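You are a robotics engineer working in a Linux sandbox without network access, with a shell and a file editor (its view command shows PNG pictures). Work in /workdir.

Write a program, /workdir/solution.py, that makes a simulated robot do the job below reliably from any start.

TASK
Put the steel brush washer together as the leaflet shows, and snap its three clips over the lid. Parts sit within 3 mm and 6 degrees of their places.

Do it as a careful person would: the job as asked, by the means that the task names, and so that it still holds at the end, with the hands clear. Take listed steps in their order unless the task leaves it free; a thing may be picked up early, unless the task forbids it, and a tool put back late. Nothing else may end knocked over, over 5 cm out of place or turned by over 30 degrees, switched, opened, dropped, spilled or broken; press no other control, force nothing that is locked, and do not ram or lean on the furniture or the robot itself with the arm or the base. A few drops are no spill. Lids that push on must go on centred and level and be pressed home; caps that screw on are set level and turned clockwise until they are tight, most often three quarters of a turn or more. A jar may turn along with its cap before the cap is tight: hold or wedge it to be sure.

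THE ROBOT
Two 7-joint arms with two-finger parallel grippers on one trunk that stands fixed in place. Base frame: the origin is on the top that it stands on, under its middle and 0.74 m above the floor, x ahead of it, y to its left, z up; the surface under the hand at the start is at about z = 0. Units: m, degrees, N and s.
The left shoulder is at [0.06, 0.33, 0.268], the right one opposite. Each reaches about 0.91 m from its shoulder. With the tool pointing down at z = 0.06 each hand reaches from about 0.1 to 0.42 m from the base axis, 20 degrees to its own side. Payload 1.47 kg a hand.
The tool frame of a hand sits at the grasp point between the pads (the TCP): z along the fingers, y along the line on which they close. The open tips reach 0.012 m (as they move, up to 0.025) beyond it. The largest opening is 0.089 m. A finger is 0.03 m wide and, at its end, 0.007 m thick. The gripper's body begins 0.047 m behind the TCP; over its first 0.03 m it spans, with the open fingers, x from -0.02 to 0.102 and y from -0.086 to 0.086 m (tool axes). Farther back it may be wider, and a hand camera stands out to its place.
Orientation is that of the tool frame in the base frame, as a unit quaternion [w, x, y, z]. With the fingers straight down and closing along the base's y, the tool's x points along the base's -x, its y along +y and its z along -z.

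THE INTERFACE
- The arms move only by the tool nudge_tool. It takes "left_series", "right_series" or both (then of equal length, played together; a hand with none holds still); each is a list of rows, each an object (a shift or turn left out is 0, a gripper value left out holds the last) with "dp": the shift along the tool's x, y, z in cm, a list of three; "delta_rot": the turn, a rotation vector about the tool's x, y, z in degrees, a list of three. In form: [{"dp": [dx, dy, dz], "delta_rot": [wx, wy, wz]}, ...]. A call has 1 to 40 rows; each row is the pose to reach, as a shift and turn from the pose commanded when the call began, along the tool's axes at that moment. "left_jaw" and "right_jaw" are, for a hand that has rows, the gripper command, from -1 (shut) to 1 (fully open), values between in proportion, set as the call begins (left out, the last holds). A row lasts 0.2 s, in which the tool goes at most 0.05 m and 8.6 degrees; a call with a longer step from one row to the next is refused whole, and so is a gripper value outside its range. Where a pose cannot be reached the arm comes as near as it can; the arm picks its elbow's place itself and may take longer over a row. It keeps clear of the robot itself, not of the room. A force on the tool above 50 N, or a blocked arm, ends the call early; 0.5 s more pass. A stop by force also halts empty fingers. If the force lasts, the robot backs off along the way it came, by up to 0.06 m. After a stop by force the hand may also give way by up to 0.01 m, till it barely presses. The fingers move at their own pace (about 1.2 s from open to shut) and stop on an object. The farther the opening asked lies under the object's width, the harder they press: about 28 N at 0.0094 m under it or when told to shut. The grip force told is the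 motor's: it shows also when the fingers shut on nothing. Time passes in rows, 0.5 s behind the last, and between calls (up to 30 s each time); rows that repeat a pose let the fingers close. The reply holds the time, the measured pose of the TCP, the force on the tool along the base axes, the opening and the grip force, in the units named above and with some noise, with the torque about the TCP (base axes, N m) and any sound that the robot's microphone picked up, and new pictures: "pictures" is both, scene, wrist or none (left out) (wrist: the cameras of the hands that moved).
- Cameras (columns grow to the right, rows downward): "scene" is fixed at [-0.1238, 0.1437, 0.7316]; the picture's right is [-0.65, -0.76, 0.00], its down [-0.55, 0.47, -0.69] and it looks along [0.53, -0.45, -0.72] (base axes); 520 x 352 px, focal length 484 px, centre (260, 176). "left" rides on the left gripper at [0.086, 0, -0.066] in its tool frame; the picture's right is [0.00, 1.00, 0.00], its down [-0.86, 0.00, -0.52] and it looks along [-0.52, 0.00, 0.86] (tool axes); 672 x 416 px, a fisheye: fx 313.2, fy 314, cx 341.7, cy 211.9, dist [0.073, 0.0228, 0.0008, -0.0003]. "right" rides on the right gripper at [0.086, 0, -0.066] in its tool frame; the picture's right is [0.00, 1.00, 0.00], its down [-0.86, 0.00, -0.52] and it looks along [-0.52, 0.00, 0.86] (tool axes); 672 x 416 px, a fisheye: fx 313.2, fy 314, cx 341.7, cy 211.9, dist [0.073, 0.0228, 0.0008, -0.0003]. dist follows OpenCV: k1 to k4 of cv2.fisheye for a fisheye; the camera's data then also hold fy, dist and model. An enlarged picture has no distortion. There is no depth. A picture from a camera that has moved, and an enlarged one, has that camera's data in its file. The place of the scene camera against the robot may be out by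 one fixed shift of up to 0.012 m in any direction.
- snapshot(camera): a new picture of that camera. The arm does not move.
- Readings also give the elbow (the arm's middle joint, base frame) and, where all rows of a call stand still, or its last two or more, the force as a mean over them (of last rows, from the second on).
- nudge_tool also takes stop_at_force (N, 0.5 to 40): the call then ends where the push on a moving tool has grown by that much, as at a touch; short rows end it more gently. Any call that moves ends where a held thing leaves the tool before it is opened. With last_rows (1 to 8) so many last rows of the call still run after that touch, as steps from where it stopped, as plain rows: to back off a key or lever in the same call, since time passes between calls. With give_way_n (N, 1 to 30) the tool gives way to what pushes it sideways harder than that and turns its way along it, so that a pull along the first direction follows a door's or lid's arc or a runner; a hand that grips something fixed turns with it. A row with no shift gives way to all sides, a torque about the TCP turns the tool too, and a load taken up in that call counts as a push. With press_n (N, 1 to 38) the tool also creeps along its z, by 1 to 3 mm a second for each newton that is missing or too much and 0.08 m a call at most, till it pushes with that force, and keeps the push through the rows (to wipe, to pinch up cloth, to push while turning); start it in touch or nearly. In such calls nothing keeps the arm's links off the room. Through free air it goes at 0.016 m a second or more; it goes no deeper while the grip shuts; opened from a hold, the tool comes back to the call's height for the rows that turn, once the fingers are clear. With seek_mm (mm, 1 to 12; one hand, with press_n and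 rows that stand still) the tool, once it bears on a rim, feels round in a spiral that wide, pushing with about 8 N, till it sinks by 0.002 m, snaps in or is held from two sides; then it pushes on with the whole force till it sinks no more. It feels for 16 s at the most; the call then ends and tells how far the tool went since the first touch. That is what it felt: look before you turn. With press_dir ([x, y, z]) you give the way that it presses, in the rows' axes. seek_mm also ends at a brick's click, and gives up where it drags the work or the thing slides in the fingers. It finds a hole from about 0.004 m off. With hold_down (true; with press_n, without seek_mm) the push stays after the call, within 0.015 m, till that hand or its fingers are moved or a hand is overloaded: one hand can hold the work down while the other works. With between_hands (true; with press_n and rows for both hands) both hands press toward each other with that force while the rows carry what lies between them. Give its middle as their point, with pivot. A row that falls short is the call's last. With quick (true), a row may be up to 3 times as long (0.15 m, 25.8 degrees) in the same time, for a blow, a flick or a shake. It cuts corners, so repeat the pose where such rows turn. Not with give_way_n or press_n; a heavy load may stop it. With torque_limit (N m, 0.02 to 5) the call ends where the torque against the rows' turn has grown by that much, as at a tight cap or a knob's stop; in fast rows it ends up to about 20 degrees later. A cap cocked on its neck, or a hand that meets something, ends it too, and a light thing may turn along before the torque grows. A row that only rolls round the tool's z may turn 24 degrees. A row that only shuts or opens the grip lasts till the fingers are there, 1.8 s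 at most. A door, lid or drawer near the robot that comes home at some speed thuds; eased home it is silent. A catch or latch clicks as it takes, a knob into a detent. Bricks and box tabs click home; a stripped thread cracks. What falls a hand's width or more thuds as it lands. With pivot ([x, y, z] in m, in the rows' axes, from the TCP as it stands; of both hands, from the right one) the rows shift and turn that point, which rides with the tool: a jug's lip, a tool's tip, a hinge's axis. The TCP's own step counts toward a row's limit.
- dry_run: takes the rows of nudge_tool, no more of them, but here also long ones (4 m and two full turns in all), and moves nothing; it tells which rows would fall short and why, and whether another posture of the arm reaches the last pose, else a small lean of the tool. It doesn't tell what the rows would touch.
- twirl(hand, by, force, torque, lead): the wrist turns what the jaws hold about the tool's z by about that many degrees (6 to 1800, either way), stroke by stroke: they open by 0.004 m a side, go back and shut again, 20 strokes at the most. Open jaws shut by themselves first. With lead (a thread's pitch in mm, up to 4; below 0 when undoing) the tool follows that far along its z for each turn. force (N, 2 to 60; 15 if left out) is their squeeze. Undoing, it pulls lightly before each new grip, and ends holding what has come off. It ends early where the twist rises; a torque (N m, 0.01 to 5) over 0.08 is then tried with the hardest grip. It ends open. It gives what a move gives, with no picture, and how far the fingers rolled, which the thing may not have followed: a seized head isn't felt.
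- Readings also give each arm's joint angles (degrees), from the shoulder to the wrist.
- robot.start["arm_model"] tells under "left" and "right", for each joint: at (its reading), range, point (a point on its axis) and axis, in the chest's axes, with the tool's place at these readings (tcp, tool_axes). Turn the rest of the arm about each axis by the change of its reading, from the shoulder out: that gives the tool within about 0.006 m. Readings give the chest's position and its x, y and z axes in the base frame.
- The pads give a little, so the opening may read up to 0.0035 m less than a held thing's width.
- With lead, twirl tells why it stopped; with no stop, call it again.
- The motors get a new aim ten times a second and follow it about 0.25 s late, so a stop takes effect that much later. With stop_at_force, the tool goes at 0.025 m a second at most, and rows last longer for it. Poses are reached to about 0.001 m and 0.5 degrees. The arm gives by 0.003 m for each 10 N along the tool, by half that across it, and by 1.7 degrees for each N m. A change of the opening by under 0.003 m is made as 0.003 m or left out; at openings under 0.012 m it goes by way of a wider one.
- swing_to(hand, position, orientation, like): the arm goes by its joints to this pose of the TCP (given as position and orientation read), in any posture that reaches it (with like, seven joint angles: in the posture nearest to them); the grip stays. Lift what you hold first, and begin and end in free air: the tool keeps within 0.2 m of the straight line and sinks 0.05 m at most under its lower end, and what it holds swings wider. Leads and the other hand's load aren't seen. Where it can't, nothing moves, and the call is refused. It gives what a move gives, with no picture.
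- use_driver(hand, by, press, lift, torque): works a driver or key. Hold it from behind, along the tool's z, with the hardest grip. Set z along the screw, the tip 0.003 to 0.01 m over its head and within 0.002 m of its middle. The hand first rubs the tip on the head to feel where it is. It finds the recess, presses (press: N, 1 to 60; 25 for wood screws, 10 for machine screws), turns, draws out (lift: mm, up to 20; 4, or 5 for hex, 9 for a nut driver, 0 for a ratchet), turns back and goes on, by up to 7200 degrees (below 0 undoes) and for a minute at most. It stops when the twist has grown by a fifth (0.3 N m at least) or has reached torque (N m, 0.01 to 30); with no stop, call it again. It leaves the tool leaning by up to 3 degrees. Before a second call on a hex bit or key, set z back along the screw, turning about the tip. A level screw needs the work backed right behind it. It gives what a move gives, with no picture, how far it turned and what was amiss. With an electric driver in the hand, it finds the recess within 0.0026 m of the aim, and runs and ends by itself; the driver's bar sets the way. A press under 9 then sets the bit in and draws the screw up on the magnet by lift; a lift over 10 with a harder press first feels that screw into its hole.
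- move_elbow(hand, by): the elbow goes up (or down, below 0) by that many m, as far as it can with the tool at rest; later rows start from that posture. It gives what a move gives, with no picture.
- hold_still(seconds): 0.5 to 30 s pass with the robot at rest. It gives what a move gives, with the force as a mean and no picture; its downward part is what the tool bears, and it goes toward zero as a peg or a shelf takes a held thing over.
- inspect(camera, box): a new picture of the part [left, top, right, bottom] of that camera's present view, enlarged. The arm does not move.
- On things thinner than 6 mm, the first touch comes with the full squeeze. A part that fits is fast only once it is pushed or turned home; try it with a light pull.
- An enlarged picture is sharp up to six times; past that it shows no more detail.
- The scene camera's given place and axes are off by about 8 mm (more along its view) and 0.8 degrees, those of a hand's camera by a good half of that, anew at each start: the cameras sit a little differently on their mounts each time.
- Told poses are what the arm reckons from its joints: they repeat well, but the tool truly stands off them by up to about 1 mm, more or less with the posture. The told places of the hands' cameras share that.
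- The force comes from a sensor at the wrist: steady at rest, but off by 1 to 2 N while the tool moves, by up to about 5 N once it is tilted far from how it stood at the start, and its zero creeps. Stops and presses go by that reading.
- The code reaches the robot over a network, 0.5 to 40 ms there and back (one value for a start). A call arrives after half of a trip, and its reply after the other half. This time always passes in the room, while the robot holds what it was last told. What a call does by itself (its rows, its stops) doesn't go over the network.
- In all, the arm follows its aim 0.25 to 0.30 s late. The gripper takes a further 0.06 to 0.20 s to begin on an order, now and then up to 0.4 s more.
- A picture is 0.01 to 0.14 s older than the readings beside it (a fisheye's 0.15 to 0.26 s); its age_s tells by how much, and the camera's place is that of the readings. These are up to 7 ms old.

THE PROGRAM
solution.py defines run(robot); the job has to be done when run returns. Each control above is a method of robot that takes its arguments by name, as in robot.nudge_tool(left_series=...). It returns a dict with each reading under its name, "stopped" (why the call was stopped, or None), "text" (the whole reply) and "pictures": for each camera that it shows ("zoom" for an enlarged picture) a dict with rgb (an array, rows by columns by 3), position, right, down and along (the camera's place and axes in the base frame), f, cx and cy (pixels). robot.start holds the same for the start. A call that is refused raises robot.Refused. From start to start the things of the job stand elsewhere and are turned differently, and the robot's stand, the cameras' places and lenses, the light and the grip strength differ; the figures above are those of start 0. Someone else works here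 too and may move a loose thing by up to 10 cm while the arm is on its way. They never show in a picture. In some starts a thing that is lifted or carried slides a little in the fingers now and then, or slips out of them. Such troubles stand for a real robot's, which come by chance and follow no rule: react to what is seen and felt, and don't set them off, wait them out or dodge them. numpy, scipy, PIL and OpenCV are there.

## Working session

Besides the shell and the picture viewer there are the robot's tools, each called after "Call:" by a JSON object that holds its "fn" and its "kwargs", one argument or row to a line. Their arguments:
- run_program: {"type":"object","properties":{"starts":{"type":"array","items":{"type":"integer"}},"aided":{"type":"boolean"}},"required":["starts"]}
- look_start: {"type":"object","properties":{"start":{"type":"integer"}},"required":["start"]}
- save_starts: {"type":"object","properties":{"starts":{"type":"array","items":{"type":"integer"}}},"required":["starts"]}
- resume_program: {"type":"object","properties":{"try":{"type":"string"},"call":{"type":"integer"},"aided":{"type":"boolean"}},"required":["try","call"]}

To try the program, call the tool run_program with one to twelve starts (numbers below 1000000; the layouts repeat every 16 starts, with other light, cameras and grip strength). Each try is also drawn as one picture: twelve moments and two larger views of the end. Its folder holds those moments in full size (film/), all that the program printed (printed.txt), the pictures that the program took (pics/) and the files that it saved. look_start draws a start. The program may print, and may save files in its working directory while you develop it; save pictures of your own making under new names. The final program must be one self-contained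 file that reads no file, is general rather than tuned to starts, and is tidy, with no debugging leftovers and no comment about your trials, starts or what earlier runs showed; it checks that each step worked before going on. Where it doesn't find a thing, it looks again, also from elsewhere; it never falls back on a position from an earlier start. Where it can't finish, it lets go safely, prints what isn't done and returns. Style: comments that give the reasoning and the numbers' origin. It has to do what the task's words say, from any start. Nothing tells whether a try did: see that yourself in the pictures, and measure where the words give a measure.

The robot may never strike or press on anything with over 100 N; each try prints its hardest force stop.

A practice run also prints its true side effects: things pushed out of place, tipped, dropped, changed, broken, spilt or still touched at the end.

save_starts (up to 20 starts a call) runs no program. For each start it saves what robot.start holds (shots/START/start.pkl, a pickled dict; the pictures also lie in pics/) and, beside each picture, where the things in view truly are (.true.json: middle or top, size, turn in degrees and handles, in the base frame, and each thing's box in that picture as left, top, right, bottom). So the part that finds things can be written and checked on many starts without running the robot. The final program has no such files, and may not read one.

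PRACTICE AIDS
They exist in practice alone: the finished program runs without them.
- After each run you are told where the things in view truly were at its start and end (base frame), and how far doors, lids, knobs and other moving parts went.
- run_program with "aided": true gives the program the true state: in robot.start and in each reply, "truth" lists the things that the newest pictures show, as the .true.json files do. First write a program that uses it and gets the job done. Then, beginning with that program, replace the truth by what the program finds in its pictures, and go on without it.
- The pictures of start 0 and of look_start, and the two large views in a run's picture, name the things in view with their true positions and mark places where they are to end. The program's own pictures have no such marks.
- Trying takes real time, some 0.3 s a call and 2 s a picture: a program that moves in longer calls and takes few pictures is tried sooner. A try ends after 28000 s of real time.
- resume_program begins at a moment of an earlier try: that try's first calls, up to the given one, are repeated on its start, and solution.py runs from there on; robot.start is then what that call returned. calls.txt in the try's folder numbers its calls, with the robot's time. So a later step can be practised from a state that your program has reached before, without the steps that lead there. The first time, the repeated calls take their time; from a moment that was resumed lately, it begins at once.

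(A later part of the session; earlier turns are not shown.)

```bash
cd /workdir && cat src/f_job.py
```

```text
# ------------------------------------------------------------------ the ways to do each step

RIM = 0.067             # the top of the pot, and of the ring in it
CARRY = 0.083           # a carried part's foot passes over everything on the table
LOOK = 0.15             # the TCP's height for a look, which takes in the pot with its open clips
# The share of its outline that a thing must show. From above, other round things give up to 0.58.
# From the side, steel on grey and black on black show less, but then only bare table could be mistaken for it.
SEEN, GLIMPSED = 0.62, 0.42
TOUCH = 4               # twice the force sensor's error in motion
REACH = tip_reach(0.02)


@dataclass
class Part:
    shape: Shape
    seat: float         # the height of its foot in the pot
    tips: float         # the height of the fingertips over its foot
    loose: float        # the opening that lets it go
    tight: float        # the opening asked for to hold it
    lean: float         # how far the hand may lean


# The basket and the ring fill the pot's bore, so the fingers spread inside them. The scrubber's knob
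# ends inside the basket, which fingers opened by more than 5 mm, or reaching deeper, would take along.
PARTS = [Part(BASKET, seat=0.0055, tips=0.034, loose=0.008, tight=0.030, lean=12),
         Part(SCRUBBER, seat=0.010, tips=0.037, loose=0.018, tight=0.003, lean=12),
         Part(RING, seat=0.060, tips=0.0015, loose=0.012, tight=0.034, lean=0),
         Part(LID, seat=0.060, tips=0.015, loose=0.034, tight=0.003, lean=12)]


def washer(parts):
    """The pot with these parts in it. They lie a little off its middle, so only the lid's rims are used."""
    bands = [POT.bands] + [part.shape.bands + np.array([0, 0, 1, 1]) * part.seat for part in parts]
    rims = [part.shape.rims + [0, part.seat, 0] for part in parts if part.shape is LID]
    return Shape('pot', np.vstack(bands), rims[0] if rims else POT.rims, 0.0)


def look_pose(point, R, cramped=False):
    """Where there is room, stand back, so that the camera is nearly over the point."""
    return np.r_[point[:2] - (0 if cramped else 0.045) * R[:2, 0], LOOK], R


def look_routes(point):
    return [Route([look_pose(point, attitude(heading, lean), lean > 0)], abs(lean) / 20)
            for heading in range(0, 360, 20) for lean in (0, 15, -15)]


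def survey_routes(camera):
    """Lean back so that the camera looks straight down, with the fingers out at the picture's far side."""
    frames = [(attitude(heading, -20), abs(heading - 180) / 90) for heading in range(0, 360, 30)]
    return [Route([(camera - R @ CAMERA_PLACE, R)], cost) for R, cost in frames]


def calibration_routes(pot):
    """Three views, turned and at different heights, tell the camera's errors from the pot's place."""
    stops = ((0, 0.16, 0.04, 0.0), (70, 0.2, 0.03, 0.03), (140, 0.14, 0.05, -0.02))   # turn, height, back, aside
    return [Route([(np.r_[pot[:2], height] - back * slant(heading + turn) + aside * slant(heading + turn + 90),
                    attitude(heading + turn, lean)) for turn, height, back, aside in stops], abs(lean) / 20)
            for heading in range(0, 360, 20) for lean in (0, 12, -12)]


def grasp_pose(part, pose, R):
    return pose[0] + pose[1][:, 2] * part.tips - R[:, 2] * REACH, R


def raised(pose, by):
    return pose[0] + UP * by, pose[1]


def seating_poses(part, pot, R):
    held = grasp_pose(part, (pot, LEVEL), R)
    return [raised(held, CARRY), raised(held, part.seat), raised(held, CARRY), look_pose(pot, R)]


def carry_routes(side, part, pose, pot):
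    """Look, take, lift, carry on an arc round the arm's own column, seat, and look again."""
    base = SHOULDER[side] * [1, 1, 0]
    start, end = (pose[0] - base) * [1, 1, 0], pot - base
    routes = []
    for heading, lean, extra in itertools.product(range(0, 360, 20), {0, part.lean, -part.lean}, (0, -60, 60)):
        swept = bearing(end) - bearing(start)
        frames = [attitude(heading + (swept + extra) * s, lean) for s in (0, 0.3, 0.65, 1)]
        grasp = grasp_pose(part, pose, frames[0])
        lifted, seating = raised(grasp, CARRY - pose[0][2]), seating_poses(part, pot, frames[3])
        # Closer to the column than 0.22 m, the arm would have to fold more than it can.
        via = [(base + UP * lifted[0][2] + slant(bearing(start) + swept * s)
                * max(0.22, np.linalg.norm(start) * (1 - s) + np.linalg.norm(end) * s), R)
               for s, R in zip((0.3, 0.65), frames[1:3])]
        routes.append(Route([look_pose(pose[0], frames[0], lean > 0), raised(grasp, 0.03), grasp, lifted, *via, *seating],
                            abs(lean) / 20 + abs(extra) / 200))
    return routes


def clip_grasp(pot, heading, angle, spin, lean):
    """The pads on both sides of the clip's end, reaching 8 mm past it.

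    They are set outward, and more so as the clip nears the pot, to keep off its rim and lugs.
    """
    corner = on_clip(pot, heading, np.array(angle), *CORNER)
    outward = 0.010 - 0.006 * angle / CLIP_OPEN
    return corner + outward * slant(heading, lean + 90) + (REACH - 0.008) * slant(heading, lean), attitude(heading, lean, spin)


def turn_about_hinge(pose, pot, heading, angle):
    """A pose that rides along as the clip is turned toward shut by the angle."""
    hinge = pot + HINGE_RADIUS * slant(heading) + HINGE_HEIGHT * UP
    turn = turned(-np.radians(angle) * slant(heading + 90))
    return hinge + turn @ (pose[0] - hinge), turn @ pose[1]


def clip_routes(pot, heading, angle):
    """Look, take the clip, and turn it for as long as the hand can lean with it."""
    # The last turn aims 3 degrees into the catch, where the clip slides between the pads.
    left = angle - 4
    routes = []
    for spin, middle, most in itertools.product((0, 180), (0, -8, 8, -16, 16, -25), (40, 24)):
        sweep = left / np.ceil(left / most)
        grasp = clip_grasp(pot, heading, angle, spin, middle + sweep / 2)
        end = turn_about_hinge(grasp, pot, heading, sweep)
        look = look_pose(pot, attitude(heading, middle, spin))
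        routes.append(Route([look, raised(grasp, 0.045), grasp, turn_about_hinge(grasp, pot, heading, sweep / 2),
                             end, raised(end, 0.04), look], abs(middle) / 25 + (40 - most) / 30, (spin, middle, sweep)))
    return routes


# Where the tips of the shut fingers bear (radius, height). The pusher's tips reach 5 mm under the tab
# of a clip at its catch, so that the tab lodges under the bar on the finger's back and cannot ride up.
PUSHER, BACKER = (0.0487, 0.0687), (0.0332, 0.0625)
STAND_OFF = 0.012


def paddle_pose(pot, heading, spot, stand_off, spin, lean, sideways):
    """The back of the shut fingers turned to the pot, leaning so that the two hands clear each other."""
    R = attitude(heading, lean, spin, sideways)
    tip = pot + (spot[0] + stand_off) * slant(heading) + spot[1] * UP + 0.007 * slant(heading, lean + 90)
    return tip - R[:, 2] * tip_reach(0), R


def paddle_routes(pot, heading, spot):
    """Swing to a place well back from the other hand, come in over the pot, go down beside it and push."""
    routes = []
    for *choice, back in itertools.product((90, -90), (15, 8, 25), (0, -10, 10), (0.02, 0.07, 0.12)):
        far, ready, pushed = (paddle_pose(pot, heading, spot, off, *choice) for off in (back, STAND_OFF, -0.006))
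        routes.append(Route([raised(far, 0.09), raised(ready, 0.05), ready, pushed],
                            abs(choice[1] - 15) / 30 + abs(choice[2]) / 15, tuple(choice)))
    return routes


# ------------------------------------------------------------------ the job

OTHER = {'left': 'right', 'right': 'left'}
# Pairs of camera places from which the right hand sees all the table in reach.
SURVEYS = np.array([[(0.29, -0.39, 0.39), (0.29, -0.15, 0.39)],
                    [(0.34, -0.33, 0.42), (0.33, -0.06, 0.42)],
                    [(0.33, -0.40, 0.33), (0.26, -0.08, 0.35)]])
NEARLY_SHUT, SHUT = 14, 3       # a clip's catch begins at 7 degrees


class Job:
    def __init__(self, robot):
        self.robot = robot
        self.arms = {side: Arm(robot, side) for side in SIDES}
        # Until they are seen, wall and card are taken to be as near as they can be to the arm and the work.
        self.room = Room(-0.49, np.array([0.45, 0.0]))
        self.place = {}             # where each thing was last seen, by name
        self.inside = []            # the parts that are in the pot
        self.clips = np.arange(3) * 120.0, np.full(3, float(CLIP_OPEN))
        self.begun = {}             # the first posture of the plan that each arm is following
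        self.rng = np.random.default_rng(0)

    @property
    def pot(self):
        return self.place['pot'][0] * [1, 1, 0]

    # -------------------------------------------------------------- getting about

    def furnish(self):
        """Tell the planner what stands on the table."""
        shapes = [washer(self.inside)] + [part.shape for part in PARTS[len(self.inside):]]
        self.room.things = [(*self.place[shape.name][0][:2], radius, top) for shape in shapes
                            if shape.name in self.place for _, radius, _, top in shape.bands]

    def go(self, arm, posture):
        other = self.arms[OTHER[arm.side]].balls()
        for _ in range(3):
            if np.abs(arm.q - posture).max() < 8 or all(
                    arm.swing(q) for q in swing_path(self.room, arm.side, arm.q, posture, other, self.rng)):
                return
        raise Stuck(f'the {arm.side} arm does not take the posture')

    def park(self, side):
        if np.abs(self.arms[side].q - REST[side]).max() > 15:
            self.go(self.arms[side], REST[side])

    def begin(self, plan):
        """Bring the arm to the start of a plan, and tell if the robot can follow the rest."""
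        arm, self.begun[plan.side] = self.arms[plan.side], plan.joints[0]
        self.go(arm, plan.joints[0])
        arm.move(plan.route.poses[0])
        return len(plan.route.poses) == 1 or arm.can_follow(plan.route.poses[1:])

    def shun(self):
        """Make later plans differ from those that were under way."""
        self.room.shunned += self.begun.items()
        self.begun = {}

    def visit(self, routes, sides=SIDES):
        """Begin the best of the routes, which may depend on the side; gives the arm and the route."""
        self.furnish()
        self.begun, found = {}, []
        for side in sides:
            offered = routes(side) if callable(routes) else routes
            feasible = plans(self.room, side, offered, self.arms[side].q, resting(OTHER[side]))
            best = {id(plan.route): plan for plan in feasible[::-1]}
            found += sorted(best.values(), key=lambda plan: plan.cost)[:4]
        for plan in sorted(found, key=lambda plan: plan.cost):
            try:
                self.park(OTHER[plan.side])
                if self.begin(plan):
                    return self.arms[plan.side], plan.route
            except Stuck as trouble:
                print(f'Trying another way: {trouble}')
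            self.shun()
        raise Stuck('no arm can get there')

    # -------------------------------------------------------------- finding things

    def survey(self, cameras):
        views = [self.visit(survey_routes(camera), ['right'])[0].view() for camera in cameras]
        # An edge worth the name steps by 15 grey levels; the table's own grain gives 3 to 8.
        (_, wall, _), step = straight_edge(views[:1], grid([0.27], np.arange(-0.9, -0.42, 0.002), [-1, 0, 1]), 0.2)
        if step > 15:
            self.room.wall = wall
        lines = grid(np.arange(0.42, 0.6, 0.002), np.arange(-0.5, -0.1, 0.05), np.arange(82, 99))
        (x, y, heading), step = straight_edge(views, lines, 0.2)
        if step > 15:
            slope = 1 / np.tan(np.radians(heading))
            self.room.card = np.array([x - slope * y, slope])
        return views

    def leads(self, shape, views, tried=(), around=None):
        """Where the views suggest the thing is: on the open table, clear of the arm's foot and the others."""
        taken = [(SHOULDER['right'], 0.09)] + [(point, 0.012) for point in tried]
        taken += [(pose[0], 0.045) for name, pose in self.place.items() if name != shape.name]

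        def allowed(points):
            x, y, _ = points.T
            free = (y > self.room.wall) & (x < self.room.card[0] + self.room.card[1] * y - 0.01)
            for centre, radius in taken:
                free &= np.hypot(x - centre[0], y - centre[1]) > radius
            return free

        (x0, x1), (y0, y1) = ((0.06, 0.58), (-0.72, 0.16)) if around is None else around[:2, None] + [-0.13, 0.13]
        return [point for _, point in sightings(shape, views, np.arange(x0, x1, 0.0025), np.arange(y0, y1, 0.0025), allowed)]

    def locate(self, shape):
        """Search the table, from elsewhere if need be, and make sure with a close look."""
        if shape.name != 'pot' and 'pot' in self.place:
            # A part that slipped over the pot may have fallen into it or onto it.
            if self.look_in_pot(self.visit(look_routes(self.pot))[0]):
                return
        tried = []
        for cameras in SURVEYS:
            for point in self.leads(shape, self.survey(cameras), tried)[:3]:
                tried.append(point)
                self.place[shape.name] = point, LEVEL
                try:
                    arm = self.visit(look_routes(point))[0]
                    return self.look_at_clips(arm) if len(self.inside) == len(PARTS) else self.look(arm, shape)
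                except Stuck:
                    continue
        self.place.pop(shape.name, None)
        raise Stuck(f'the {shape.name} is nowhere to be seen')

    def look(self, arm, shape, view=None, others=(), least=SEEN):
        """Measure a thing on the table near its last place; gives the view."""
        guess = self.place[shape.name]
        # The pot stands level on the table. A part may lie on a tray, or lean on its edge.
        firm = shape.name == 'pot' and arm.mount is not None
        guess = (self.pot, LEVEL) if firm else guess
        view = view or arm.view(guess[0] + UP * shape.rims[0, 1] * 0.7, 0.09 if shape.name == 'pot' else 0.06)
        guess = search(shape, guess, view, 15 * MM, 2 * MM if firm else 14 * MM, others)
        pose, share = fit(shape, guess, [view], [10 * MM, 10 * MM, 1 * MM if firm else 10 * MM, 2], others)
        if share < least:
            raise Lost(shape)
        if firm:
            # What seems a tilt is the lid's or the camera's. It is the rim's place that matters.
            pose = pose[0] + (pose[1][:, 2] - UP) * shape.rims[0, 1], LEVEL
        self.place[shape.name] = pose
        return view

    def look_at_clips(self, arm):
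        shape = washer(self.inside)
        view = self.look(arm, shape)
        axis, self.clips = read_clips(view, shape, self.place['pot'][0], self.clips)
        self.place['pot'] = axis, LEVEL

    def calibrate(self, side):
< truncated lines 301-352 >
...{shape.name} has moved')
        self.place[shape.name] = fit(shape, first, views, [5 * MM, 5 * MM, 5 * MM, 2])[0]
        grasp = grasp_pose(part, self.place[shape.name], R)
        arm.reach(raised(grasp, over - 0.007))
        if arm.move(grasp, pace=0.003, touch=TOUCH):
            if arm.p[2] > grasp[0][2] + 2.5 * MM:
                raise Stuck(f'the fingers met something over the {shape.name}')
            arm.shift(UP * 1 * MM)
        arm.jaws(part.tight)
        arm.load, arm.grip = part, compose(inverse(arm.pose), self.place[shape.name])
        arm.shift(UP * (CARRY - self.place[shape.name][0][2]), pace=0.015)
        self.look_in_hand(arm, arm.view(compose(arm.pose, arm.grip)[0] + UP * shape.rims[0, 1] * 0.7, 0.055))

    def holding_at(self, arm, foot):
        """The tool's pose that holds the part upright with its foot at this point."""
        return compose((foot, uprighting(arm.R @ arm.grip[1]) @ arm.R @ arm.grip[1]), inverse(arm.grip))

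    def look_over_pot(self, arm):
        """Measure part and pot in one picture, so that the camera's and the arm's errors cancel."""
        shape = washer(self.inside)
        for _ in range(3):
            view = arm.view(self.pot + UP * (RIM + CARRY + arm.load.shape.rims[0, 1] - 0.03) / 2, 0.075)
            held = [(arm.load.shape, self.look_in_hand(arm, view))]
            try:
                return self.look(arm, shape, view, held, GLIMPSED)
            except Lost:
                # Someone has moved it: look about from higher up, and follow it if the arm can.
                arm.shift(UP * 0.08)
                leads = self.leads(shape, [arm.view()], around=self.pot)
                if not leads:
                    raise
                self.place['pot'] = leads[0], LEVEL
                self.follow_pot(arm)
        raise Lost(shape)

    def follow_pot(self, arm):
        self.furnish()
        routes = [Route([arm.pose, *seating_poses(arm.load, self.pot, about('z', turn) @ arm.R)], abs(turn) / 200)
                  for turn in range(-120, 121, 20)]
        for plan in plans(self.room, arm.side, routes, arm.q, self.arms[OTHER[arm.side]].balls(), stay=True)[:1]:
            return arm.move(plan.route.poses[1])
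        raise Stuck('the pot has been moved out of this arm\'s way')

    def seat(self, arm, part):
        """Lower the part into the pot; the closest fit, the ring's, leaves 0.7 mm all round."""
        nudge = np.zeros(3)
        for _ in range(5):
            for _ in range(3):
                self.look_over_pot(arm)
                pot = self.place['pot'][0]
                over = self.holding_at(arm, pot + nudge + UP * CARRY)
                near = np.linalg.norm(over[0] - arm.p) < 3 * MM and tilt(arm.R @ arm.grip[1]) < 2
                arm.move(over)
                if near:
                    break
            arm.move(raised(over, RIM + 0.004 - CARRY), pace=0.005, touch=TOUCH)
            arm.reach(raised(over, RIM + 0.003 - CARRY))
            # Slowly while it enters and lands, as the arm takes a quarter of a second to stop.
            before = arm.moment
            stages = [(RIM - 0.014, 0.0015), (part.seat + 0.005, 0.004), (part.seat - 0.003, 0.0015)]
            for height, pace in stages if part.seat < 0.05 else stages[2:]:
                if arm.move(raised(over, height - CARRY), pace=pace, touch=TOUCH):
                    break
            if compose(arm.pose, arm.grip)[0][2] < pot[2] + part.seat + 2.5 * MM:
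                return
            # It stands on an edge. The torque about its axis tells on which side: move away from that.
            lever = np.cross(UP, arm.moment - before) / max(arm.force[2], 1) + arm.p - pot
            nudge -= 0.5 * MM * unit(lever * [1, 1, 0])
            arm.move(over, pace=0.01)
        raise Stuck(f'the {part.shape.name} does not go in')

    def release(self, arm):
        arm.jaws(arm.load.loose)
        arm.loose, arm.load = arm.load.loose, None
        arm.shift(UP * 0.025, pace=0.008)

    def look_in_pot(self, arm):
        """Tell if the next part is in or on the pot. It is done with once it sits well within the
        3 mm and 6 degrees that the task allows."""
        part, before = PARTS[len(self.inside)], washer(self.inside)
        shape, view = part.shape, arm.view(self.pot + UP * 0.05, 0.06)
        for around in (before, washer(self.inside + [part])):
            try:
                self.look(arm, around, view)
                break
            except Lost:
                if around is not before:
                    raise Lost(before) from None
        pot = self.place['pot']
        others, found = [(before, pot)], []
        for height, within, deeper in ((part.seat, 3 * MM, 0), (part.seat, 4 * MM, 6 * MM), (RIM, 14 * MM, 6 * MM)):
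            guess = search(shape, raised(pot, height), view, within, deeper, others)
            found.append(fit(shape, guess, [view], [3 * MM, 3 * MM, 3 * MM, 3], others))
        # The pot's own circles pass for the part's at other heights, so those need to fit better.
        pose, share = found[np.argmax([found[0][1] + 0.1, found[1][1], found[2][1]])]
        if share < SEEN:
            return False
        off = pose[0] - pot[0] - UP * part.seat
        self.place[shape.name] = pose
        if abs(off[2]) < 2.5 * MM and np.linalg.norm(off[:2]) < 2.8 * MM and tilt(pose[1]) < 4:
            self.inside.append(part)
            del self.place[shape.name]
        return True

    def put_in(self, part):
        for shape in (washer(self.inside), part.shape):
            if shape.name not in self.place:
                raise Lost(shape)
        arm, route = self.visit(lambda side: carry_routes(side, part, self.place[part.shape.name], self.pot))
        self.take(arm, part, route.poses[0][1])
        arm.move(*route.poses[4:7])
        self.seat(arm, part)
        self.release(arm)
        arm.move(raised(arm.pose, 0.02), look_pose(self.pot, arm.R))
        if not self.look_in_pot(arm):
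            raise Lost(part.shape)

    # -------------------------------------------------------------- the clips

    def lift_clip(self, k):
        """Turn the clip up by one stroke of the wrist."""
        arm, route = self.visit(clip_routes(self.pot, self.clips[0][k], self.clips[1][k]))
        planned = np.array(self.clips)[:, k]
        self.look_at_clips(arm)
        heading, angle = np.array(self.clips)[:, k]
        if np.abs(planned - [heading, angle]).max() > 10:
            return
        spin, middle, sweep = route.choice
        grasp = clip_grasp(self.pot, heading, angle, spin, middle + sweep / 2)
        arm.loose = 0.03
        arm.jaws(arm.loose)
        arm.move(raised(grasp, 0.045))
        if arm.move(grasp, pace=0.005, touch=TOUCH):
            raise Stuck('the fingers met something over a clip')
        arm.reach(grasp)
        arm.jaws(0.012)
        if abs(arm.opening - CLIP_WIDTH) > 2.5 * MM:
            raise Stuck('the clip is not between the fingers')
        start = arm.pose
        arm.move(*(turn_about_hinge(start, self.pot, heading, a) for a in np.linspace(0, sweep, 12)[1:]))
        # The pads give, so the clip lags by about a twentieth of the turn.
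        self.clips[1][k] = max(angle - 0.95 * sweep, 7)
        arm.jaws(arm.loose)
        arm.move(raised(arm.pose, 0.04), look_pose(self.pot, route.poses[0][1]))
        self.look_at_clips(arm)

    def squeeze_plans(self, heading):
        """Pairs of plans for the hand at the clip and the hand across the pot, best first."""
        self.furnish()
        pairs = []
        for side in SIDES:
            pushing, backing = (plans(self.room, s, paddle_routes(self.pot, h, spot), self.arms[s].q)
                                for s, h, spot in ((side, heading, PUSHER), (OTHER[side], heading + 180, BACKER)))
            if not backing:
                continue
            postures = np.array([plan.joints for plan in backing[:200]])
            for plan in pushing[:100]:
                cost, balls = plan.cost + np.array([b.cost for b in backing[:200]]), ball_centres(side, plan.joints)
                # The arms must clear each other beside the pot, and by a wide berth where they swing to.
                for k, floor in ((2, None), (0, TRAVEL_FLOOR)):
                    gap = self.room.clearance(OTHER[side], postures[:, k], balls[k], floor)
                    cost += np.where(gap > 0, 3 * np.maximum(1 - gap / AMPLE, 0) ** 2, np.inf)
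                pairs.append((cost.min(), plan, backing[cost.argmin()]))
        pairs = sorted((pair for pair in pairs if np.isfinite(pair[0])), key=lambda pair: pair[0])
        return [pair[1:] for pair in pairs]

    def surround(self, heading):
        """Bring the hands to both sides of the pot; gives the pusher's plan and the backer's."""
        for attempt in range(6):
            self.begun = {}
            for pair in self.squeeze_plans(heading)[:1]:
                # The arm that goes first must keep clear of the other one at rest.
                first, second = sorted(pair, reverse=attempt % 3 < 2, key=lambda plan: self.room.clearance(
                    plan.side, plan.joints[:1], resting(OTHER[plan.side]), TRAVEL_FLOOR))
                try:
                    self.park(second.side)
                    if self.begin(first) and self.begin(second):
                        return pair
                except Stuck as trouble:
                    print(f'Trying another way: {trouble}')
            self.shun()
        raise Stuck('the hands cannot get to both sides of the pot')

    def snap_clip(self, k):
        heading, planned = self.clips[0][k], self.pot
        pair = self.surround(heading)
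        arms = [self.arms[plan.side] for plan in pair]
        for arm, plan in zip(arms, pair):
            arm.loose = 0
            arm.jaws(0)
            arm.move(plan.route.poses[1])
        # Each hand goes by its own look, as the two arms' errors differ.
        ready = []
        for arm, plan, turn, spot in zip(arms, pair, (0, 180), (PUSHER, BACKER)):
            self.look(arm, washer(self.inside), least=GLIMPSED)
            if np.linalg.norm(self.pot - planned) > 5 * MM:
                raise Lost(washer(self.inside))
            ready.append(paddle_pose(self.pot, heading + turn, spot, STAND_OFF, *plan.route.choice))
        for arm, pose in zip(arms, ready):
            arm.move(raised(pose, 0.03))
            if arm.move(pose, pace=0.005, touch=TOUCH):
                raise Stuck('the fingers met something beside the pot')
            arm.reach(pose)
        if self.squeeze(arms, -slant(heading)):
            self.clips[1][k] = 0
        for arm, plan in zip(arms, pair):
            arm.move(raised(arm.pose, 0.05), plan.route.poses[0])

    def squeeze(self, arms, inward):
        """Move both hands in alike, so that the pot stays between them; tells if the catch clicked."""
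        def both(step):
            rows = {f'{arm.side}_series': arm.series([(arm.p + way * inward * step * s, arm.R) for s in (0.5, 1, 1)])
                    for arm, way in zip(arms, (1, -1))}
            reply = self.robot.nudge_tool(**rows)
            for arm in arms:
                arm.read(reply)
            return reply

        # Once in touch, each arm yields by 0.7 mm a newton, and a catch takes up to 35 N.
        gone = 0.0
        for step in [STAND_OFF] + [0.002] * 20:
            reply = both(step)
            gone += step
            push = max(abs(arm.force @ inward) for arm in arms)
            missed = gone > STAND_OFF + 0.01 and push < TOUCH
            if 'click' in reply['text'] or reply['stopped'] or push > 44 or missed:
                break
        both(-gone / 2)
        both(-gone / 2)
        return 'click' in reply['text']

    def close_clips(self):
        """Do the next thing that the clips need; tells if all are shut."""
        angles = self.clips[1]
        if angles.max() > NEARLY_SHUT:
            # Finish one clip before the next, which saves swinging round the pot.
            self.lift_clip(np.where(angles > NEARLY_SHUT, angles, np.inf).argmin())
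        elif angles.max() > SHUT:
            self.snap_clip(angles.argmax())
            self.look_at_clips(self.visit(look_routes(self.pot))[0])

    # -------------------------------------------------------------- the whole

    def let_go(self):
        """Set down what a hand holds where it came from, and take the hands up out of the work."""
        for arm in self.arms.values():
            if arm.load:
                foot = self.place[arm.load.shape.name][0]
                try:
                    arm.move(raised(arm.pose, max(CARRY - compose(arm.pose, arm.grip)[0][2], 0)))
                    arm.move(self.holding_at(arm, np.r_[foot[:2], CARRY]))
                    arm.move(self.holding_at(arm, foot - UP * 2 * MM), pace=0.003, touch=TOUCH)
                except Stuck as trouble:
                    print(f'While setting it down: {trouble}')
                self.release(arm)
            if arm.p[2] < LOOK - 0.005:
                arm.jaws(arm.loose)
                arm.shift(UP * (LOOK - arm.p[2]), pace=0.015)

    def next_step(self):
        """Do the next thing that is to be done; tells if there was any."""
        unset = [side for side in SIDES if self.arms[side].mount is None]
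        if not self.place:
            self.get_ready()
        elif 'pot' not in self.place:
            raise Lost(washer(self.inside))
        elif unset:
            self.calibrate(unset[0])
        elif len(self.inside) < len(PARTS):
            self.put_in(PARTS[len(self.inside)])
            if len(self.inside) == len(PARTS):
                self.look_at_clips(self.visit(look_routes(self.pot))[0])
        elif self.clips[1].max() > SHUT:
            self.close_clips()
        else:
            return False
        return True

    def work(self):
        setbacks, lost = 0, None
        # The job takes about 20 steps when all goes well.
        for _ in range(70):
            try:
                if lost:
                    shape, lost = lost, None
                    self.locate(shape)
                if not self.next_step():
                    return
            except Stuck as trouble:
                print(f'Setback: {trouble}')
                setbacks += 1
                lost = getattr(trouble, 'shape', None)
                if not lost:
                    self.shun()
                self.let_go()
                if setbacks > 14:
                    return


def run(robot):
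    job = Job(robot)
    try:
        job.work()
        for side in SIDES:
            job.park(side)
    except Stuck as trouble:
        print(f'Stopped: {trouble}')
    left = [f'the {part.shape.name} is not in' for part in PARTS[len(job.inside):]]
    left += [f'a clip is open by {angle:.0f} degrees' for angle in job.clips[1] if angle > SHUT]
    print('Not done: ' + '; '.join(left) if left else 'Done: the washer is together and its three clips are shut.')
```

```bash
cd /workdir && sed -n 296,356p src/f_job.py
```

```text
        view = self.look(arm, shape)
        axis, self.clips = read_clips(view, shape, self.place['pot'][0], self.clips)
        self.place['pot'] = axis, LEVEL

    def calibrate(self, side):
        arm, route = self.visit(calibration_routes(self.pot), [side])
        views = []
        for pose in route.poses:
            arm.move(pose)
            views.append(self.look(arm, POT))
        mount, pot, left = calibrate(views, self.pot)
        # The arm's own errors leave up to 0.3 mm; more means that the pot was moved meanwhile.
        if left > 0.6 * MM:
            raise Stuck('the views of the pot do not agree')
        arm.mount, self.place['pot'] = mount, (pot, LEVEL)

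    def get_ready(self):
        for arm in self.arms.values():
            arm.jaws(0.012)
        views = self.survey(SURVEYS[0])
        # The plainest things first, so that they are not taken for the grey basket.
        for shape in (RING, SCRUBBER, POT, LID, BASKET):
            for point in self.leads(shape, views)[:1]:
                self.place[shape.name] = point, LEVEL

    # -------------------------------------------------------------- the parts

    def look_in_hand(self, arm, view):
        """Measure how the part sits in the fingers, where it may have slid or swung."""
        shape, held = arm.load.shape, compose(arm.pose, arm.grip)
        found = []
        for swing in (0, 7, -7, 14, -14, 24, -24):
            turn, pinch = turned(np.radians(swing) * arm.R[:, 1]), arm.p + arm.R[:, 2] * REACH
            guess = search(shape, (pinch + turn @ (held[0] - pinch), turn @ held[1]), view, 9 * MM, 9 * MM)
            pose, share = fit(shape, guess, [view], [5 * MM, 5 * MM, 5 * MM, 2])
            # Part of a circle fits at many tilts, so a swing needs clearly better evidence than none.
            found.append((share - 0.15 * (swing != 0), pose))
            if found[0][0] > SEEN:
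                break
        share, pose = max(found, key=lambda pair: pair[0])
        if share < GLIMPSED:
            raise Lost(shape)
        arm.grip = compose(inverse(arm.pose), pose)
        return pose

    def take(self, arm, part, R):
        shape = part.shape
        arm.jaws(0.034 if part.tight < part.loose else part.loose)
        arm.loose = arm.opening
        views = [self.look(arm, shape)]
        first = self.place[shape.name]
        # A second look from just over it shows that it is still there, and fixes its height.
        over = shape.bands[:, 3].max() - part.tips + 0.012
        arm.move(raised(grasp_pose(part, first, R), over))
        views.append(self.look(arm, shape, least=GLIMPSED))
        if np.linalg.norm(self.place[shape.name][0] - first[0]) > 5 * MM:
            raise Stuck(f'the {shape.name} has moved')
        self.place[shape.name] = fit(shape, first, views, [5 * MM, 5 * MM, 5 * MM, 2])[0]
        grasp = grasp_pose(part, self.place[shape.name], R)
        arm.reach(raised(grasp, over - 0.007))
        if arm.move(grasp, pace=0.003, touch=TOUCH):
```

```bash
cd /workdir && cat src/d_see.py
```

```text
# ------------------------------------------------------------------ seeing

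def sample(image, uv):
    """The image's values at the pixels uv, interpolated; zero outside it."""
    flat = np.ascontiguousarray(uv.reshape(-1, uv.shape[-2], 2), np.float32)
    return cv2.remap(image, flat, None, cv2.INTER_LINEAR).reshape(uv.shape[:-1] + image.shape[2:])


class View:
    """A picture from a hand, with the camera's place and the picture's edges."""

    def __init__(self, picture, arm):
        self.picture, self.rgb = picture, picture['rgb']
        self.tool, self.opening = arm.pose, arm.opening
        self.set_mount(np.zeros(6) if arm.mount is None else arm.mount)

    def set_mount(self, mount):
        """Place the camera by a shift and a turn from where it is told to be."""
        axes = np.column_stack([self.picture[k] for k in ('right', 'down', 'along')])
        self.position, self.axes = self.picture['position'] + axes @ mount[:3], axes @ turned(mount[3:])

    def project(self, points):
        lens = self.picture
        x, y, z = np.moveaxis((points - self.position) @ self.axes, -1, 0)
        if 'dist' in lens:
            r = np.hypot(x, y) + 1e-9
            angle = np.arctan2(r, z)
            gain = angle * np.polyval([*lens['dist'][::-1], 1], angle ** 2) / r
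        else:
            gain = 1 / np.maximum(z, 1e-3)
        # The told centre counts from the picture's corner, an array from its first pixel's middle.
        return np.stack([lens['cx'] - 0.5 + lens['f'] * x * gain,
                         lens['cy'] - 0.5 + lens.get('fy', lens['f']) * y * gain], -1)

    def scale(self, point):
        """Pixels a metre at that point."""
        return self.picture['f'] / np.linalg.norm(point - self.position)

    def normals(self, points, tangents):
        along = unit(self.project(points + tangents * MM) - self.project(points))
        return np.stack([-along[..., 1], along[..., 0]], -1)

    @cached_property
    def clear(self):
        """1 where the picture shows the room, 0 on the hand's own fingers and at the border."""
        mask = np.zeros(self.rgb.shape[:2], np.uint8)
        mask[4:-4, 4:-4] = 1
        inner, tip = self.opening / 2, tip_reach(self.opening)
        # A pad, the bar on its back and the two links behind it, each a little oversize.
        boxes = [((-.0157, .0157), (inner - .001, inner + .008), (tip - .04, tip + .0005)),
                 ((-.008, .008), (inner, inner + .015), (tip - .04, tip - .008)),
                 ((-.013, .013), (inner, inner + .021), (-.05, tip - .038)),
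                 ((-.013, .013), (inner, inner + .04), (-.06, tip - .052))]
        for box, hand in itertools.product(boxes, (1, -1)):
            corners = np.array(list(itertools.product(*box))) * [1, hand, 1]
            uv = self.project(self.tool[0] + corners @ self.tool[1].T)
            cv2.fillConvexPoly(mask, cv2.convexHull(np.clip(uv, -9999, 9999).astype(np.int32)), 0)
        return mask.astype(np.float32)

    @cached_property
    def edges(self):
        """The colour gradient squared as a complex number, so that an edge's sign is of no account.

        It is given in units of the faintest edge that stands out from the picture's grain.
        """
        level = cv2.GaussianBlur(self.rgb.astype(np.float32), (0, 0), 0.7 if 'dist' in self.picture else 1.3)
        dx, dy = (cv2.Sobel(level, -1, *order, scale=1 / 8) for order in ((1, 0), (0, 1)))
        square = np.stack([(dx * dx - dy * dy).mean(-1), (2 * dx * dy).mean(-1)], -1)
        faintest = 12 * np.median(np.linalg.norm(square, axis=-1)) + 0.1
        return square * (self.clear / faintest)[..., None]

    @cached_property
    def warmth(self):
        """Red against blue: about 0 for steel, 0.3 for wood, 0.65 for orange and -0.5 for blue."""
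        red, _, blue = cv2.split(cv2.blur(self.rgb.astype(np.float32), (3, 3)))
        return (red - blue) / (red + blue + 10)

    @cached_property
    def levelled(self):
        """The edges with all clear ones equally strong."""
        return self.edges / (1 + np.linalg.norm(self.edges, axis=-1, keepdims=True))

    def agreement(self, points, normals, slack):
        """For each point, how well an edge runs past it within slack: from -1 to 1."""
        blur = 0.5 * slack * self.scale(points.reshape(-1, 3)[0])
        return across(sample(cv2.GaussianBlur(self.levelled, (0, 0), blur), self.project(points)), normals)

    def match(self, points, tangents, reach):
        """The pixel of the nearest clear edge within reach of each point, its normal, and if there is one."""
        uv, normals = self.project(points), self.normals(points, tangents)
        offsets = np.linspace(-1, 1, 21) * reach * self.scale(points[0])
        strength = across(sample(self.edges, uv[:, None] + normals[:, None] * offsets[:, None]), normals[:, None])
        before, here, after = strength[:, :-2], strength[:, 1:-1], strength[:, 2:]
        peaks = (here > before) & (here >= after) & (here > 1)
        merit = peaks * np.log(np.maximum(here, 1)) * (1 - 0.7 * (offsets[1:-1] / offsets[-1]) ** 2)
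        pick = np.arange(len(uv)), merit.argmax(1)
        # The top of the parabola through the peak and its neighbours.
        bend = np.minimum(before[pick] - 2 * here[pick] + after[pick], -1e-6)
        offset = offsets[1:-1][pick[1]] + (offsets[1] - offsets[0]) * (before[pick] - after[pick]) / (2 * bend)
        return uv + normals * offset[:, None], normals, peaks[pick]


def across(edges, normals):
    """The part of the squared gradient that lies along the normals, less the part square to them."""
    x, y = np.moveaxis(normals, -1, 0)
    return edges[..., 0] * (x * x - y * y) + edges[..., 1] * 2 * x * y


@dataclass
class Shape:
    """A round part in its own frame: the origin in the middle of its foot, z along its axis."""
    name: str
    bands: np.ndarray       # solid rings (inner radius, outer radius, bottom, top)
    rims: np.ndarray        # the circles that show as edges (radius, height, rounding), the plainest first
    warmth: float           # its colour just inside the first rim

    def hides(self, points, eye):
        """Whether the part stands between the eye and each point."""
        inner, outer, bottom, top = (self.bands + np.array([1, -1, 1, -1]) * 0.2 * MM).T[:, :, None]
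        ray = eye - points
        near, far = np.sort(np.clip((np.array([bottom, top]) - points[:, 2]) / (ray[:, 2] + 1e-9), 0, 1), 0)
        closest = np.clip(-np.sum(points[:, :2] * ray[:, :2], 1) / np.sum(ray[:, :2] ** 2, 1), near, far)
        r = [np.linalg.norm(points[:, :2] + ray[:, :2] * t[..., None], axis=-1) for t in (closest, near, far)]
        return ((far > near) & (r[0] < outer) & (np.maximum(r[1], r[2]) > inner)).any(0)

    def outline(self, pose, view, spacing=2 * MM, others=()):
        """Points and tangents, in the part's frame, of the edges that the view can show, and each one's rim."""
        eye = (view.position - pose[0]) @ pose[1]
        points, tangents = [], []
        for radius, height, rounding in self.rims:
            outward = slant(np.linspace(0, 360, int(2 * np.pi * radius / spacing), endpoint=False))
            core = (radius - abs(rounding)) * outward + height * UP
            # A rounded rim shows where the line of sight grazes it: on the far side, or on the near
            # side if it is a lower edge, whose rounding is given below zero.
            normal = unit(np.cross(np.cross(UP, outward), eye - core))
            grazed = normal[:, 2] * rounding >= 0
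            points.append((core + abs(rounding) * normal)[grazed])
            tangents.append(np.cross(UP, outward)[grazed])
        for _, radius, bottom, top in self.bands:
            # A tall band also shows the two lines along which the eye grazes it.
            if top - bottom > 11 * MM and radius < 0.9 * np.linalg.norm(eye[:2]):
                graze = np.degrees(np.arccos(radius / np.linalg.norm(eye[:2])))
                heights = np.arange(bottom + spacing, top - spacing / 2, spacing)[:, None] * UP
                for way in (1, -1):
                    points.append(radius * slant(bearing(eye) + way * graze) + heights)
                    tangents.append(np.tile(UP, (len(heights), 1)))
        rim = np.repeat(np.arange(len(points)), [len(v) for v in points])
        points, tangents = np.vstack(points), np.vstack(tangents)
        world = pose[0] + points @ pose[1].T
        seen = ~self.hides(points, eye) & (sample(view.clear, view.project(world)) > 0.5)
        for shape, (p, R) in others:
            seen &= ~shape.hides((world - p) @ R, (view.position - p) @ R)
        return points[seen], tangents[seen], rim[seen]


def round_part(name, bands, rims, warmth=0.0):
    return Shape(name, np.array(bands) * MM, np.array(rims) * MM, warmth)


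# Sizes in mm, measured in enlarged pictures.
POT = round_part('pot', [(0, 34, 0, 4), (26.9, 31, 4, 57), (26.9, 33.2, 57, 60), (30.4, 33.2, 60, 66)],
                 [(33.15, 66, 0), (30.4, 66, 0), (26.9, 60, 0), (26.9, 5.8, 0), (34.1, 0.8, 0)])
BASKET = round_part('basket', [(0, 26.3, 0, 1.5), (24.7, 26.3, 0, 49.3)], [(26.3, 49.3, 0), (24.7, 49.3, 0), (26.4, 0, 0)])
SCRUBBER = round_part('scrubber', [(0, 22.5, 0, 4), (0, 3.5, 4, 33), (0, 6.3, 34, 42), (0, 3.6, 42, 45)],
                      [(22.5, 4, 0), (6.5, 42.1, 2.9)], -0.5)
RING = round_part('ring', [(26.1, 29.9, 0, 7)], [(29.9, 7, 0), (26.1, 7, 0), (30, 0.2, 0), (26.1, 0, 0)], 0.6)
LID = round_part('lid', [(0, 25.5, 0, 7), (0, 32.9, 7, 9.3), (0, 6, 9.3, 17), (0, 10.8, 18, 26), (0, 7, 26, 30)],
                 [(32.9, 9.3, 0), (11, 25.9, 4.1), (11, 18, -1.3)])
LEVEL = np.eye(3)


def grid(*axes):
    return np.stack(np.meshgrid(*axes, indexing='ij'), -1).reshape(-1, len(axes))


def span(half, step):
    return np.arange(-round(half / step), round(half / step) + 1) * step


def colour_match(shape, pose, view, shifts):
    """From 0 to 1. The third of the top that suits best gives the colour, as the rest may be hidden."""
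    radius, height, _ = shape.rims[0]
    top = pose[0] + ((radius - 1.8 * MM) * slant(np.arange(0, 360, 30)) + height * UP) @ pose[1].T
    tint = np.sort(np.abs(sample(view.warmth, view.project(top + shifts[:, None])) - shape.warmth), 1)[:, 4]
    return np.exp(-(tint / 0.35) ** 4)


def scores(shape, pose, view, shifts, slack, others=()):
    """How well the part agrees with the view when it is moved from the pose by each shift."""
    points, tangents, _ = shape.outline(pose, view, max(3 * slack, 3 * MM), others)
    if len(points) < 8:
        return np.zeros(len(shifts))
    points = pose[0] + points @ pose[1].T
    edges = view.agreement(points + shifts[:, None], view.normals(points, tangents @ pose[1].T), slack)
    return edges.mean(1) * colour_match(shape, pose, view, shifts)


def sightings(shape, views, xs, ys, allowed):
    """Places on the table where wide views seem to show the part upright: (score, point), best first."""
    places = grid(xs, ys, [0.012 if shape is RING else 0.002])
    # An outline serves for a patch of 3 cm.
    patch = np.unique(places[:, :2] // 0.03, axis=0, return_inverse=True)[1].ravel()
    each = np.zeros((len(views), len(places)))
    for k in np.unique(patch[allowed(places)]):
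        here = places[patch == k]
        for score, view in zip(each, views):
            score[patch == k] = scores(shape, (here.mean(0), LEVEL), view, here - here.mean(0), 2.2 * MM)
    # Views may disagree by a centimetre, and the fingers may hide the part in one of them.
    widened = np.array([maximum_filter(score.reshape(len(xs), -1), 5).ravel() for score in each])
    score = (widened.max(0) + widened.mean(0)) / 2 + 0.01 * each.sum(0)
    score, found = np.where(allowed(places), score, 0), []
    while score.max() > 0.25 and len(found) < 5:
        found.append((score.max(), places[score.argmax()]))
        score[np.linalg.norm(places - found[-1][1], axis=1) < 0.025] = 0
    return found


def straight_edge(views, lines, half):
    """Of lines on the table (x, y, heading), the one along which the colour steps most, and that step."""
    points = np.c_[lines[:, :2], np.zeros(len(lines))][:, None] + slant(lines[:, 2:]) * span(half, half / 15)[:, None]
    best = np.zeros(len(lines))
    for view in views:
        a, b = (view.project(points + way * 3 * MM * slant(lines[:, 2:] + 90)) for way in (1, -1))
        rgb = cv2.GaussianBlur(view.rgb.astype(np.float32), (0, 0), 1)
        hidden = sample(view.clear, a) * sample(view.clear, b) < 1
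        step = np.where(hidden, np.inf, np.linalg.norm(sample(rgb, a) - sample(rgb, b), axis=-1))
        # Over two thirds of what can be seen must show the step, which a tray's edge is too short for.
        seen = np.sum(~hidden, 1)
        least = np.sort(step, 1)[np.arange(len(lines)), (0.3 * seen).astype(int)]
        best = np.maximum(best, np.where(seen > 0.45 * hidden.shape[1], least, 0))
    return lines[best.argmax()], best.max()


def search(shape, pose, view, within, deeper, others=()):
    """Move a guessed pose to where the view shows the part: within so far across and so much deeper."""
    for half, step in ((within, 1.5 * MM), (2 * MM, 0.4 * MM)):
        # Along the line of sight only the part's size in the picture changes.
        ray = unit(pose[0] + pose[1][:, 2] * shape.rims[0, 1] - view.position)
        right = unit(np.cross(ray, view.axes[:, 1]))
        steps = grid(span(half, step), span(half, step), span(deeper, 3 * step))
        shifts = steps @ np.array([right, np.cross(ray, right), ray])
        pose = pose[0] + shifts[scores(shape, pose, view, shifts, step, others).argmax()], pose[1]
        deeper = min(deeper, 5 * MM)
    return pose


class Evidence:
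    """The edges in one view that lie near a part's outline."""

    def __init__(self, shape, pose, view, reach, others=()):
        points, tangents, rim = shape.outline(pose, view, others=others)
        self.view, self.sought = view, rim
        if not len(points):
            self.points, self.pixels, self.normals, self.rim = points, points[:, :2], points[:, :2], rim
            return
        pixels, normals, found = view.match(pose[0] + points @ pose[1].T, tangents @ pose[1].T, reach)
        self.points, self.pixels, self.normals, self.rim = points[found], pixels[found], normals[found], rim[found]

    def misses(self, pose):
        """How far each edge lies from the outline of the part at this pose."""
        off = self.view.project(pose[0] + self.points @ pose[1].T) - self.pixels
        return np.sum(off * self.normals, 1) / self.view.scale(pose[0])


def solve(misses, spread):
    """The unknowns, expected within spread of zero, that make the misses least.

    An edge is good to 0.2 mm, and one far off counts little. Neighbours err alike, so
    nine of them count as one.
    """
    def residuals(x):
        off = misses(x * spread) / (0.2 * MM)
        return np.r_[np.sign(off) * np.sqrt(np.log1p(off ** 2)) / 3, x]

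    return least_squares(residuals, np.zeros(len(spread)), method='lm').x * spread


def fit(shape, pose, views, spread, others=()):
    """The pose near a guess that suits the views best, and the share of its outline that they show.

    The spread says how far the guess may be out: along x, y and z, and in tilt.
    """
    def moved(x):
        # It tilts about the middle of its plainest rim.
        frame = pose[1] @ turned(np.r_[x[3:], 0])
        return pose[0] + x[:3] + (pose[1] - frame)[:, 2] * shape.rims[0, 1], frame

    best, spread = pose, np.r_[spread[:3], np.radians([spread[3]] * 2)]
    for reach in (1.2 * MM, 0.8 * MM, 0.6 * MM):
        found = [Evidence(shape, best, view, reach, others) for view in views]
        best = moved(solve(lambda x: np.concatenate([e.misses(moved(x)) for e in found]), spread))
    # Each rim counts alike, since some other round thing may well match one of them.
    sought, close = (np.bincount(np.concatenate(v), minlength=20)[:len(shape.rims)] for v in (
        [e.sought for e in found], [e.rim[np.abs(e.misses(best)) < 0.4 * MM] for e in found]))
    weight = np.minimum(sought, 15)
    colour = max(colour_match(shape, best, view, np.zeros((1, 3)))[0] for view in views)
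    return best, colour * np.sum(weight * close / np.maximum(sought, 1)) / max(weight.sum(), 25)


def calibrate(views, place):
    """The camera's mount and the pot's place from views of it from several sides, and the miss that is left."""
    loose = np.array([10 * MM, 10 * MM, 10 * MM, 2])
    poses = [fit(POT, search(POT, (place, LEVEL), view, 25 * MM, 14 * MM), [view], loose)[0] for view in views]
    # The mount is told to within about 5 mm and half a degree.
    spread = np.r_[[6 * MM] * 3, np.radians([0.6] * 3), [20 * MM] * 2]

    def misses(x):
        for view in views:
            view.set_mount(x[:6])
        return np.concatenate([e.misses((place + np.r_[x[6:], 0], LEVEL)) for e in found])

    found = [Evidence(POT, pose, view, 0.6 * MM) for pose, view in zip(poses, views)]
    # The first guess is millimetres out, so at first all edges count alike.
    x = least_squares(lambda x: np.r_[misses(x * spread) / (0.6 * MM), x], np.zeros(8)).x * spread
    left = np.sqrt(np.mean(misses(x) ** 2))
    return x[:6], place + np.r_[x[6:], 0], left


# A clip hinges on the pot's side. Its arm ends in a hook, which points inward, and a red tab.
HINGE_RADIUS, HINGE_HEIGHT, CLIP_WIDTH, CLIP_OPEN = 0.0374, 0.042, 0.0157, 115
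CORNER, HOOK, TAB = np.array([(29.7, 0), (29.7, -8.3), (33, 8.7)]) * MM   # along the arm, and outward


def on_clip(pot, heading, angle, along, outward, aside=0.0):
    """A point of the clip at a heading round the pot, opened by an angle."""
    angle = np.radians(angle)
    radius = HINGE_RADIUS + along * np.sin(angle) + outward * np.cos(angle)
    height = HINGE_HEIGHT + along * np.cos(angle) - outward * np.sin(angle)
    return (pot + radius[..., None] * slant(heading) + height[..., None] * UP
            + np.asarray(aside)[..., None] * slant(heading + 90))


def clip_scores(view, washer, pot, headings, angles, slack):
    """How well the view agrees with a clip at each heading and angle: edges found less edges missed."""
    half = CLIP_WIDTH / 2
    lines = [(np.r_[a, y], np.r_[b, y]) for a, b in ((CORNER / 7, CORNER), (CORNER, HOOK)) for y in (-half, half)]
    lines.append((np.r_[HOOK, -half], np.r_[HOOK, half]))
    spots, ways = [], []
    for a, b in lines:
        spots.append(np.linspace(a, b, int(np.linalg.norm(b - a) / (1.5 * MM)) + 2)[1:-1])
        ways.append(np.tile(unit(b - a), (len(spots[-1]), 1)))
    spots, ways = np.vstack(spots), np.vstack(ways)
    # Red counts for the clip on the tab, if that faces the eye, and else against it, as just off the tab's ends.
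    share, aside = grid([-0.15, 0.3, 0.5, 0.7, 0.9, 1.15], span(0.006, 0.003)).T
    tab = np.c_[CORNER + share[:, None] * (TAB - CORNER), aside]
    heading, angle = grid(headings, angles).T[:, :, None]
    points, ahead, tab = (on_clip(pot, heading, angle, *v.T) for v in (spots, spots + ways * MM, tab))
    hidden = washer.hides((points - pot).reshape(-1, 3), view.position - pot).reshape(points.shape[:2])
    seen = ~hidden * sample(view.clear, view.project(points))
    edges = view.agreement(points, view.normals(points, (ahead - points) / MM), slack)
    facing = np.sum(slant(heading, angle - 21) * unit(view.position - tab), -1)
    red = np.clip((sample(view.warmth, view.project(tab)) - 0.2) / 0.2, 0, 1)
    red *= np.where(abs(share - 0.5) < 0.5, np.clip(facing / 0.2, -1, 1), -1)
    return (np.sum(seen * (edges - 0.1), 1) + red.sum(1)).reshape(len(headings), -1)


def read_clips(view, washer, pot, known):
    """The pot's axis and its three clips' headings and angles, given the lid's axis and the last reading."""
    def fitting(headings, angles, slack):
        # From above, a clip near level looks much the same over a wide range of angles. So an angle other
        # than the expected one must score better by up to 8; a shut clip and one at its catch differ by 15 or more.
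        return np.array([clip_scores(view, washer, pot, headings + 120 * k, angles, slack)
                         - np.minimum(np.abs(angles - known[1][k]), 8) for k in range(3)])

    headings, angles = known[0][0] + np.arange(-60, 60, 2.0), np.arange(0.0, CLIP_OPEN + 1, 2.5)
    heading = headings[fitting(headings, angles, 1.0 * MM).max(2).sum(0).argmax()]
    # The lid may lie 2 mm off the pot's axis. Each clip then seems turned a little to one side.
    turns = span(4, 0.5)
    turns = turns[(fitting(heading + turns, angles, 0.8 * MM).max(2) - np.abs(turns)).argmax(1)]
    pot = pot + 2 / 3 * 0.05 * np.radians(turns) @ slant(heading + 120 * np.arange(3) + 90)
    headings, angles = heading + turns.mean() + span(1, 0.5), np.arange(-1.0, CLIP_OPEN + 1)
    fine = fitting(headings, angles, 0.6 * MM)
    best = fine.max(2).sum(0).argmax()
    return pot, (headings[best] + 120 * np.arange(3), angles[fine[:, best].argmax(1)])
```

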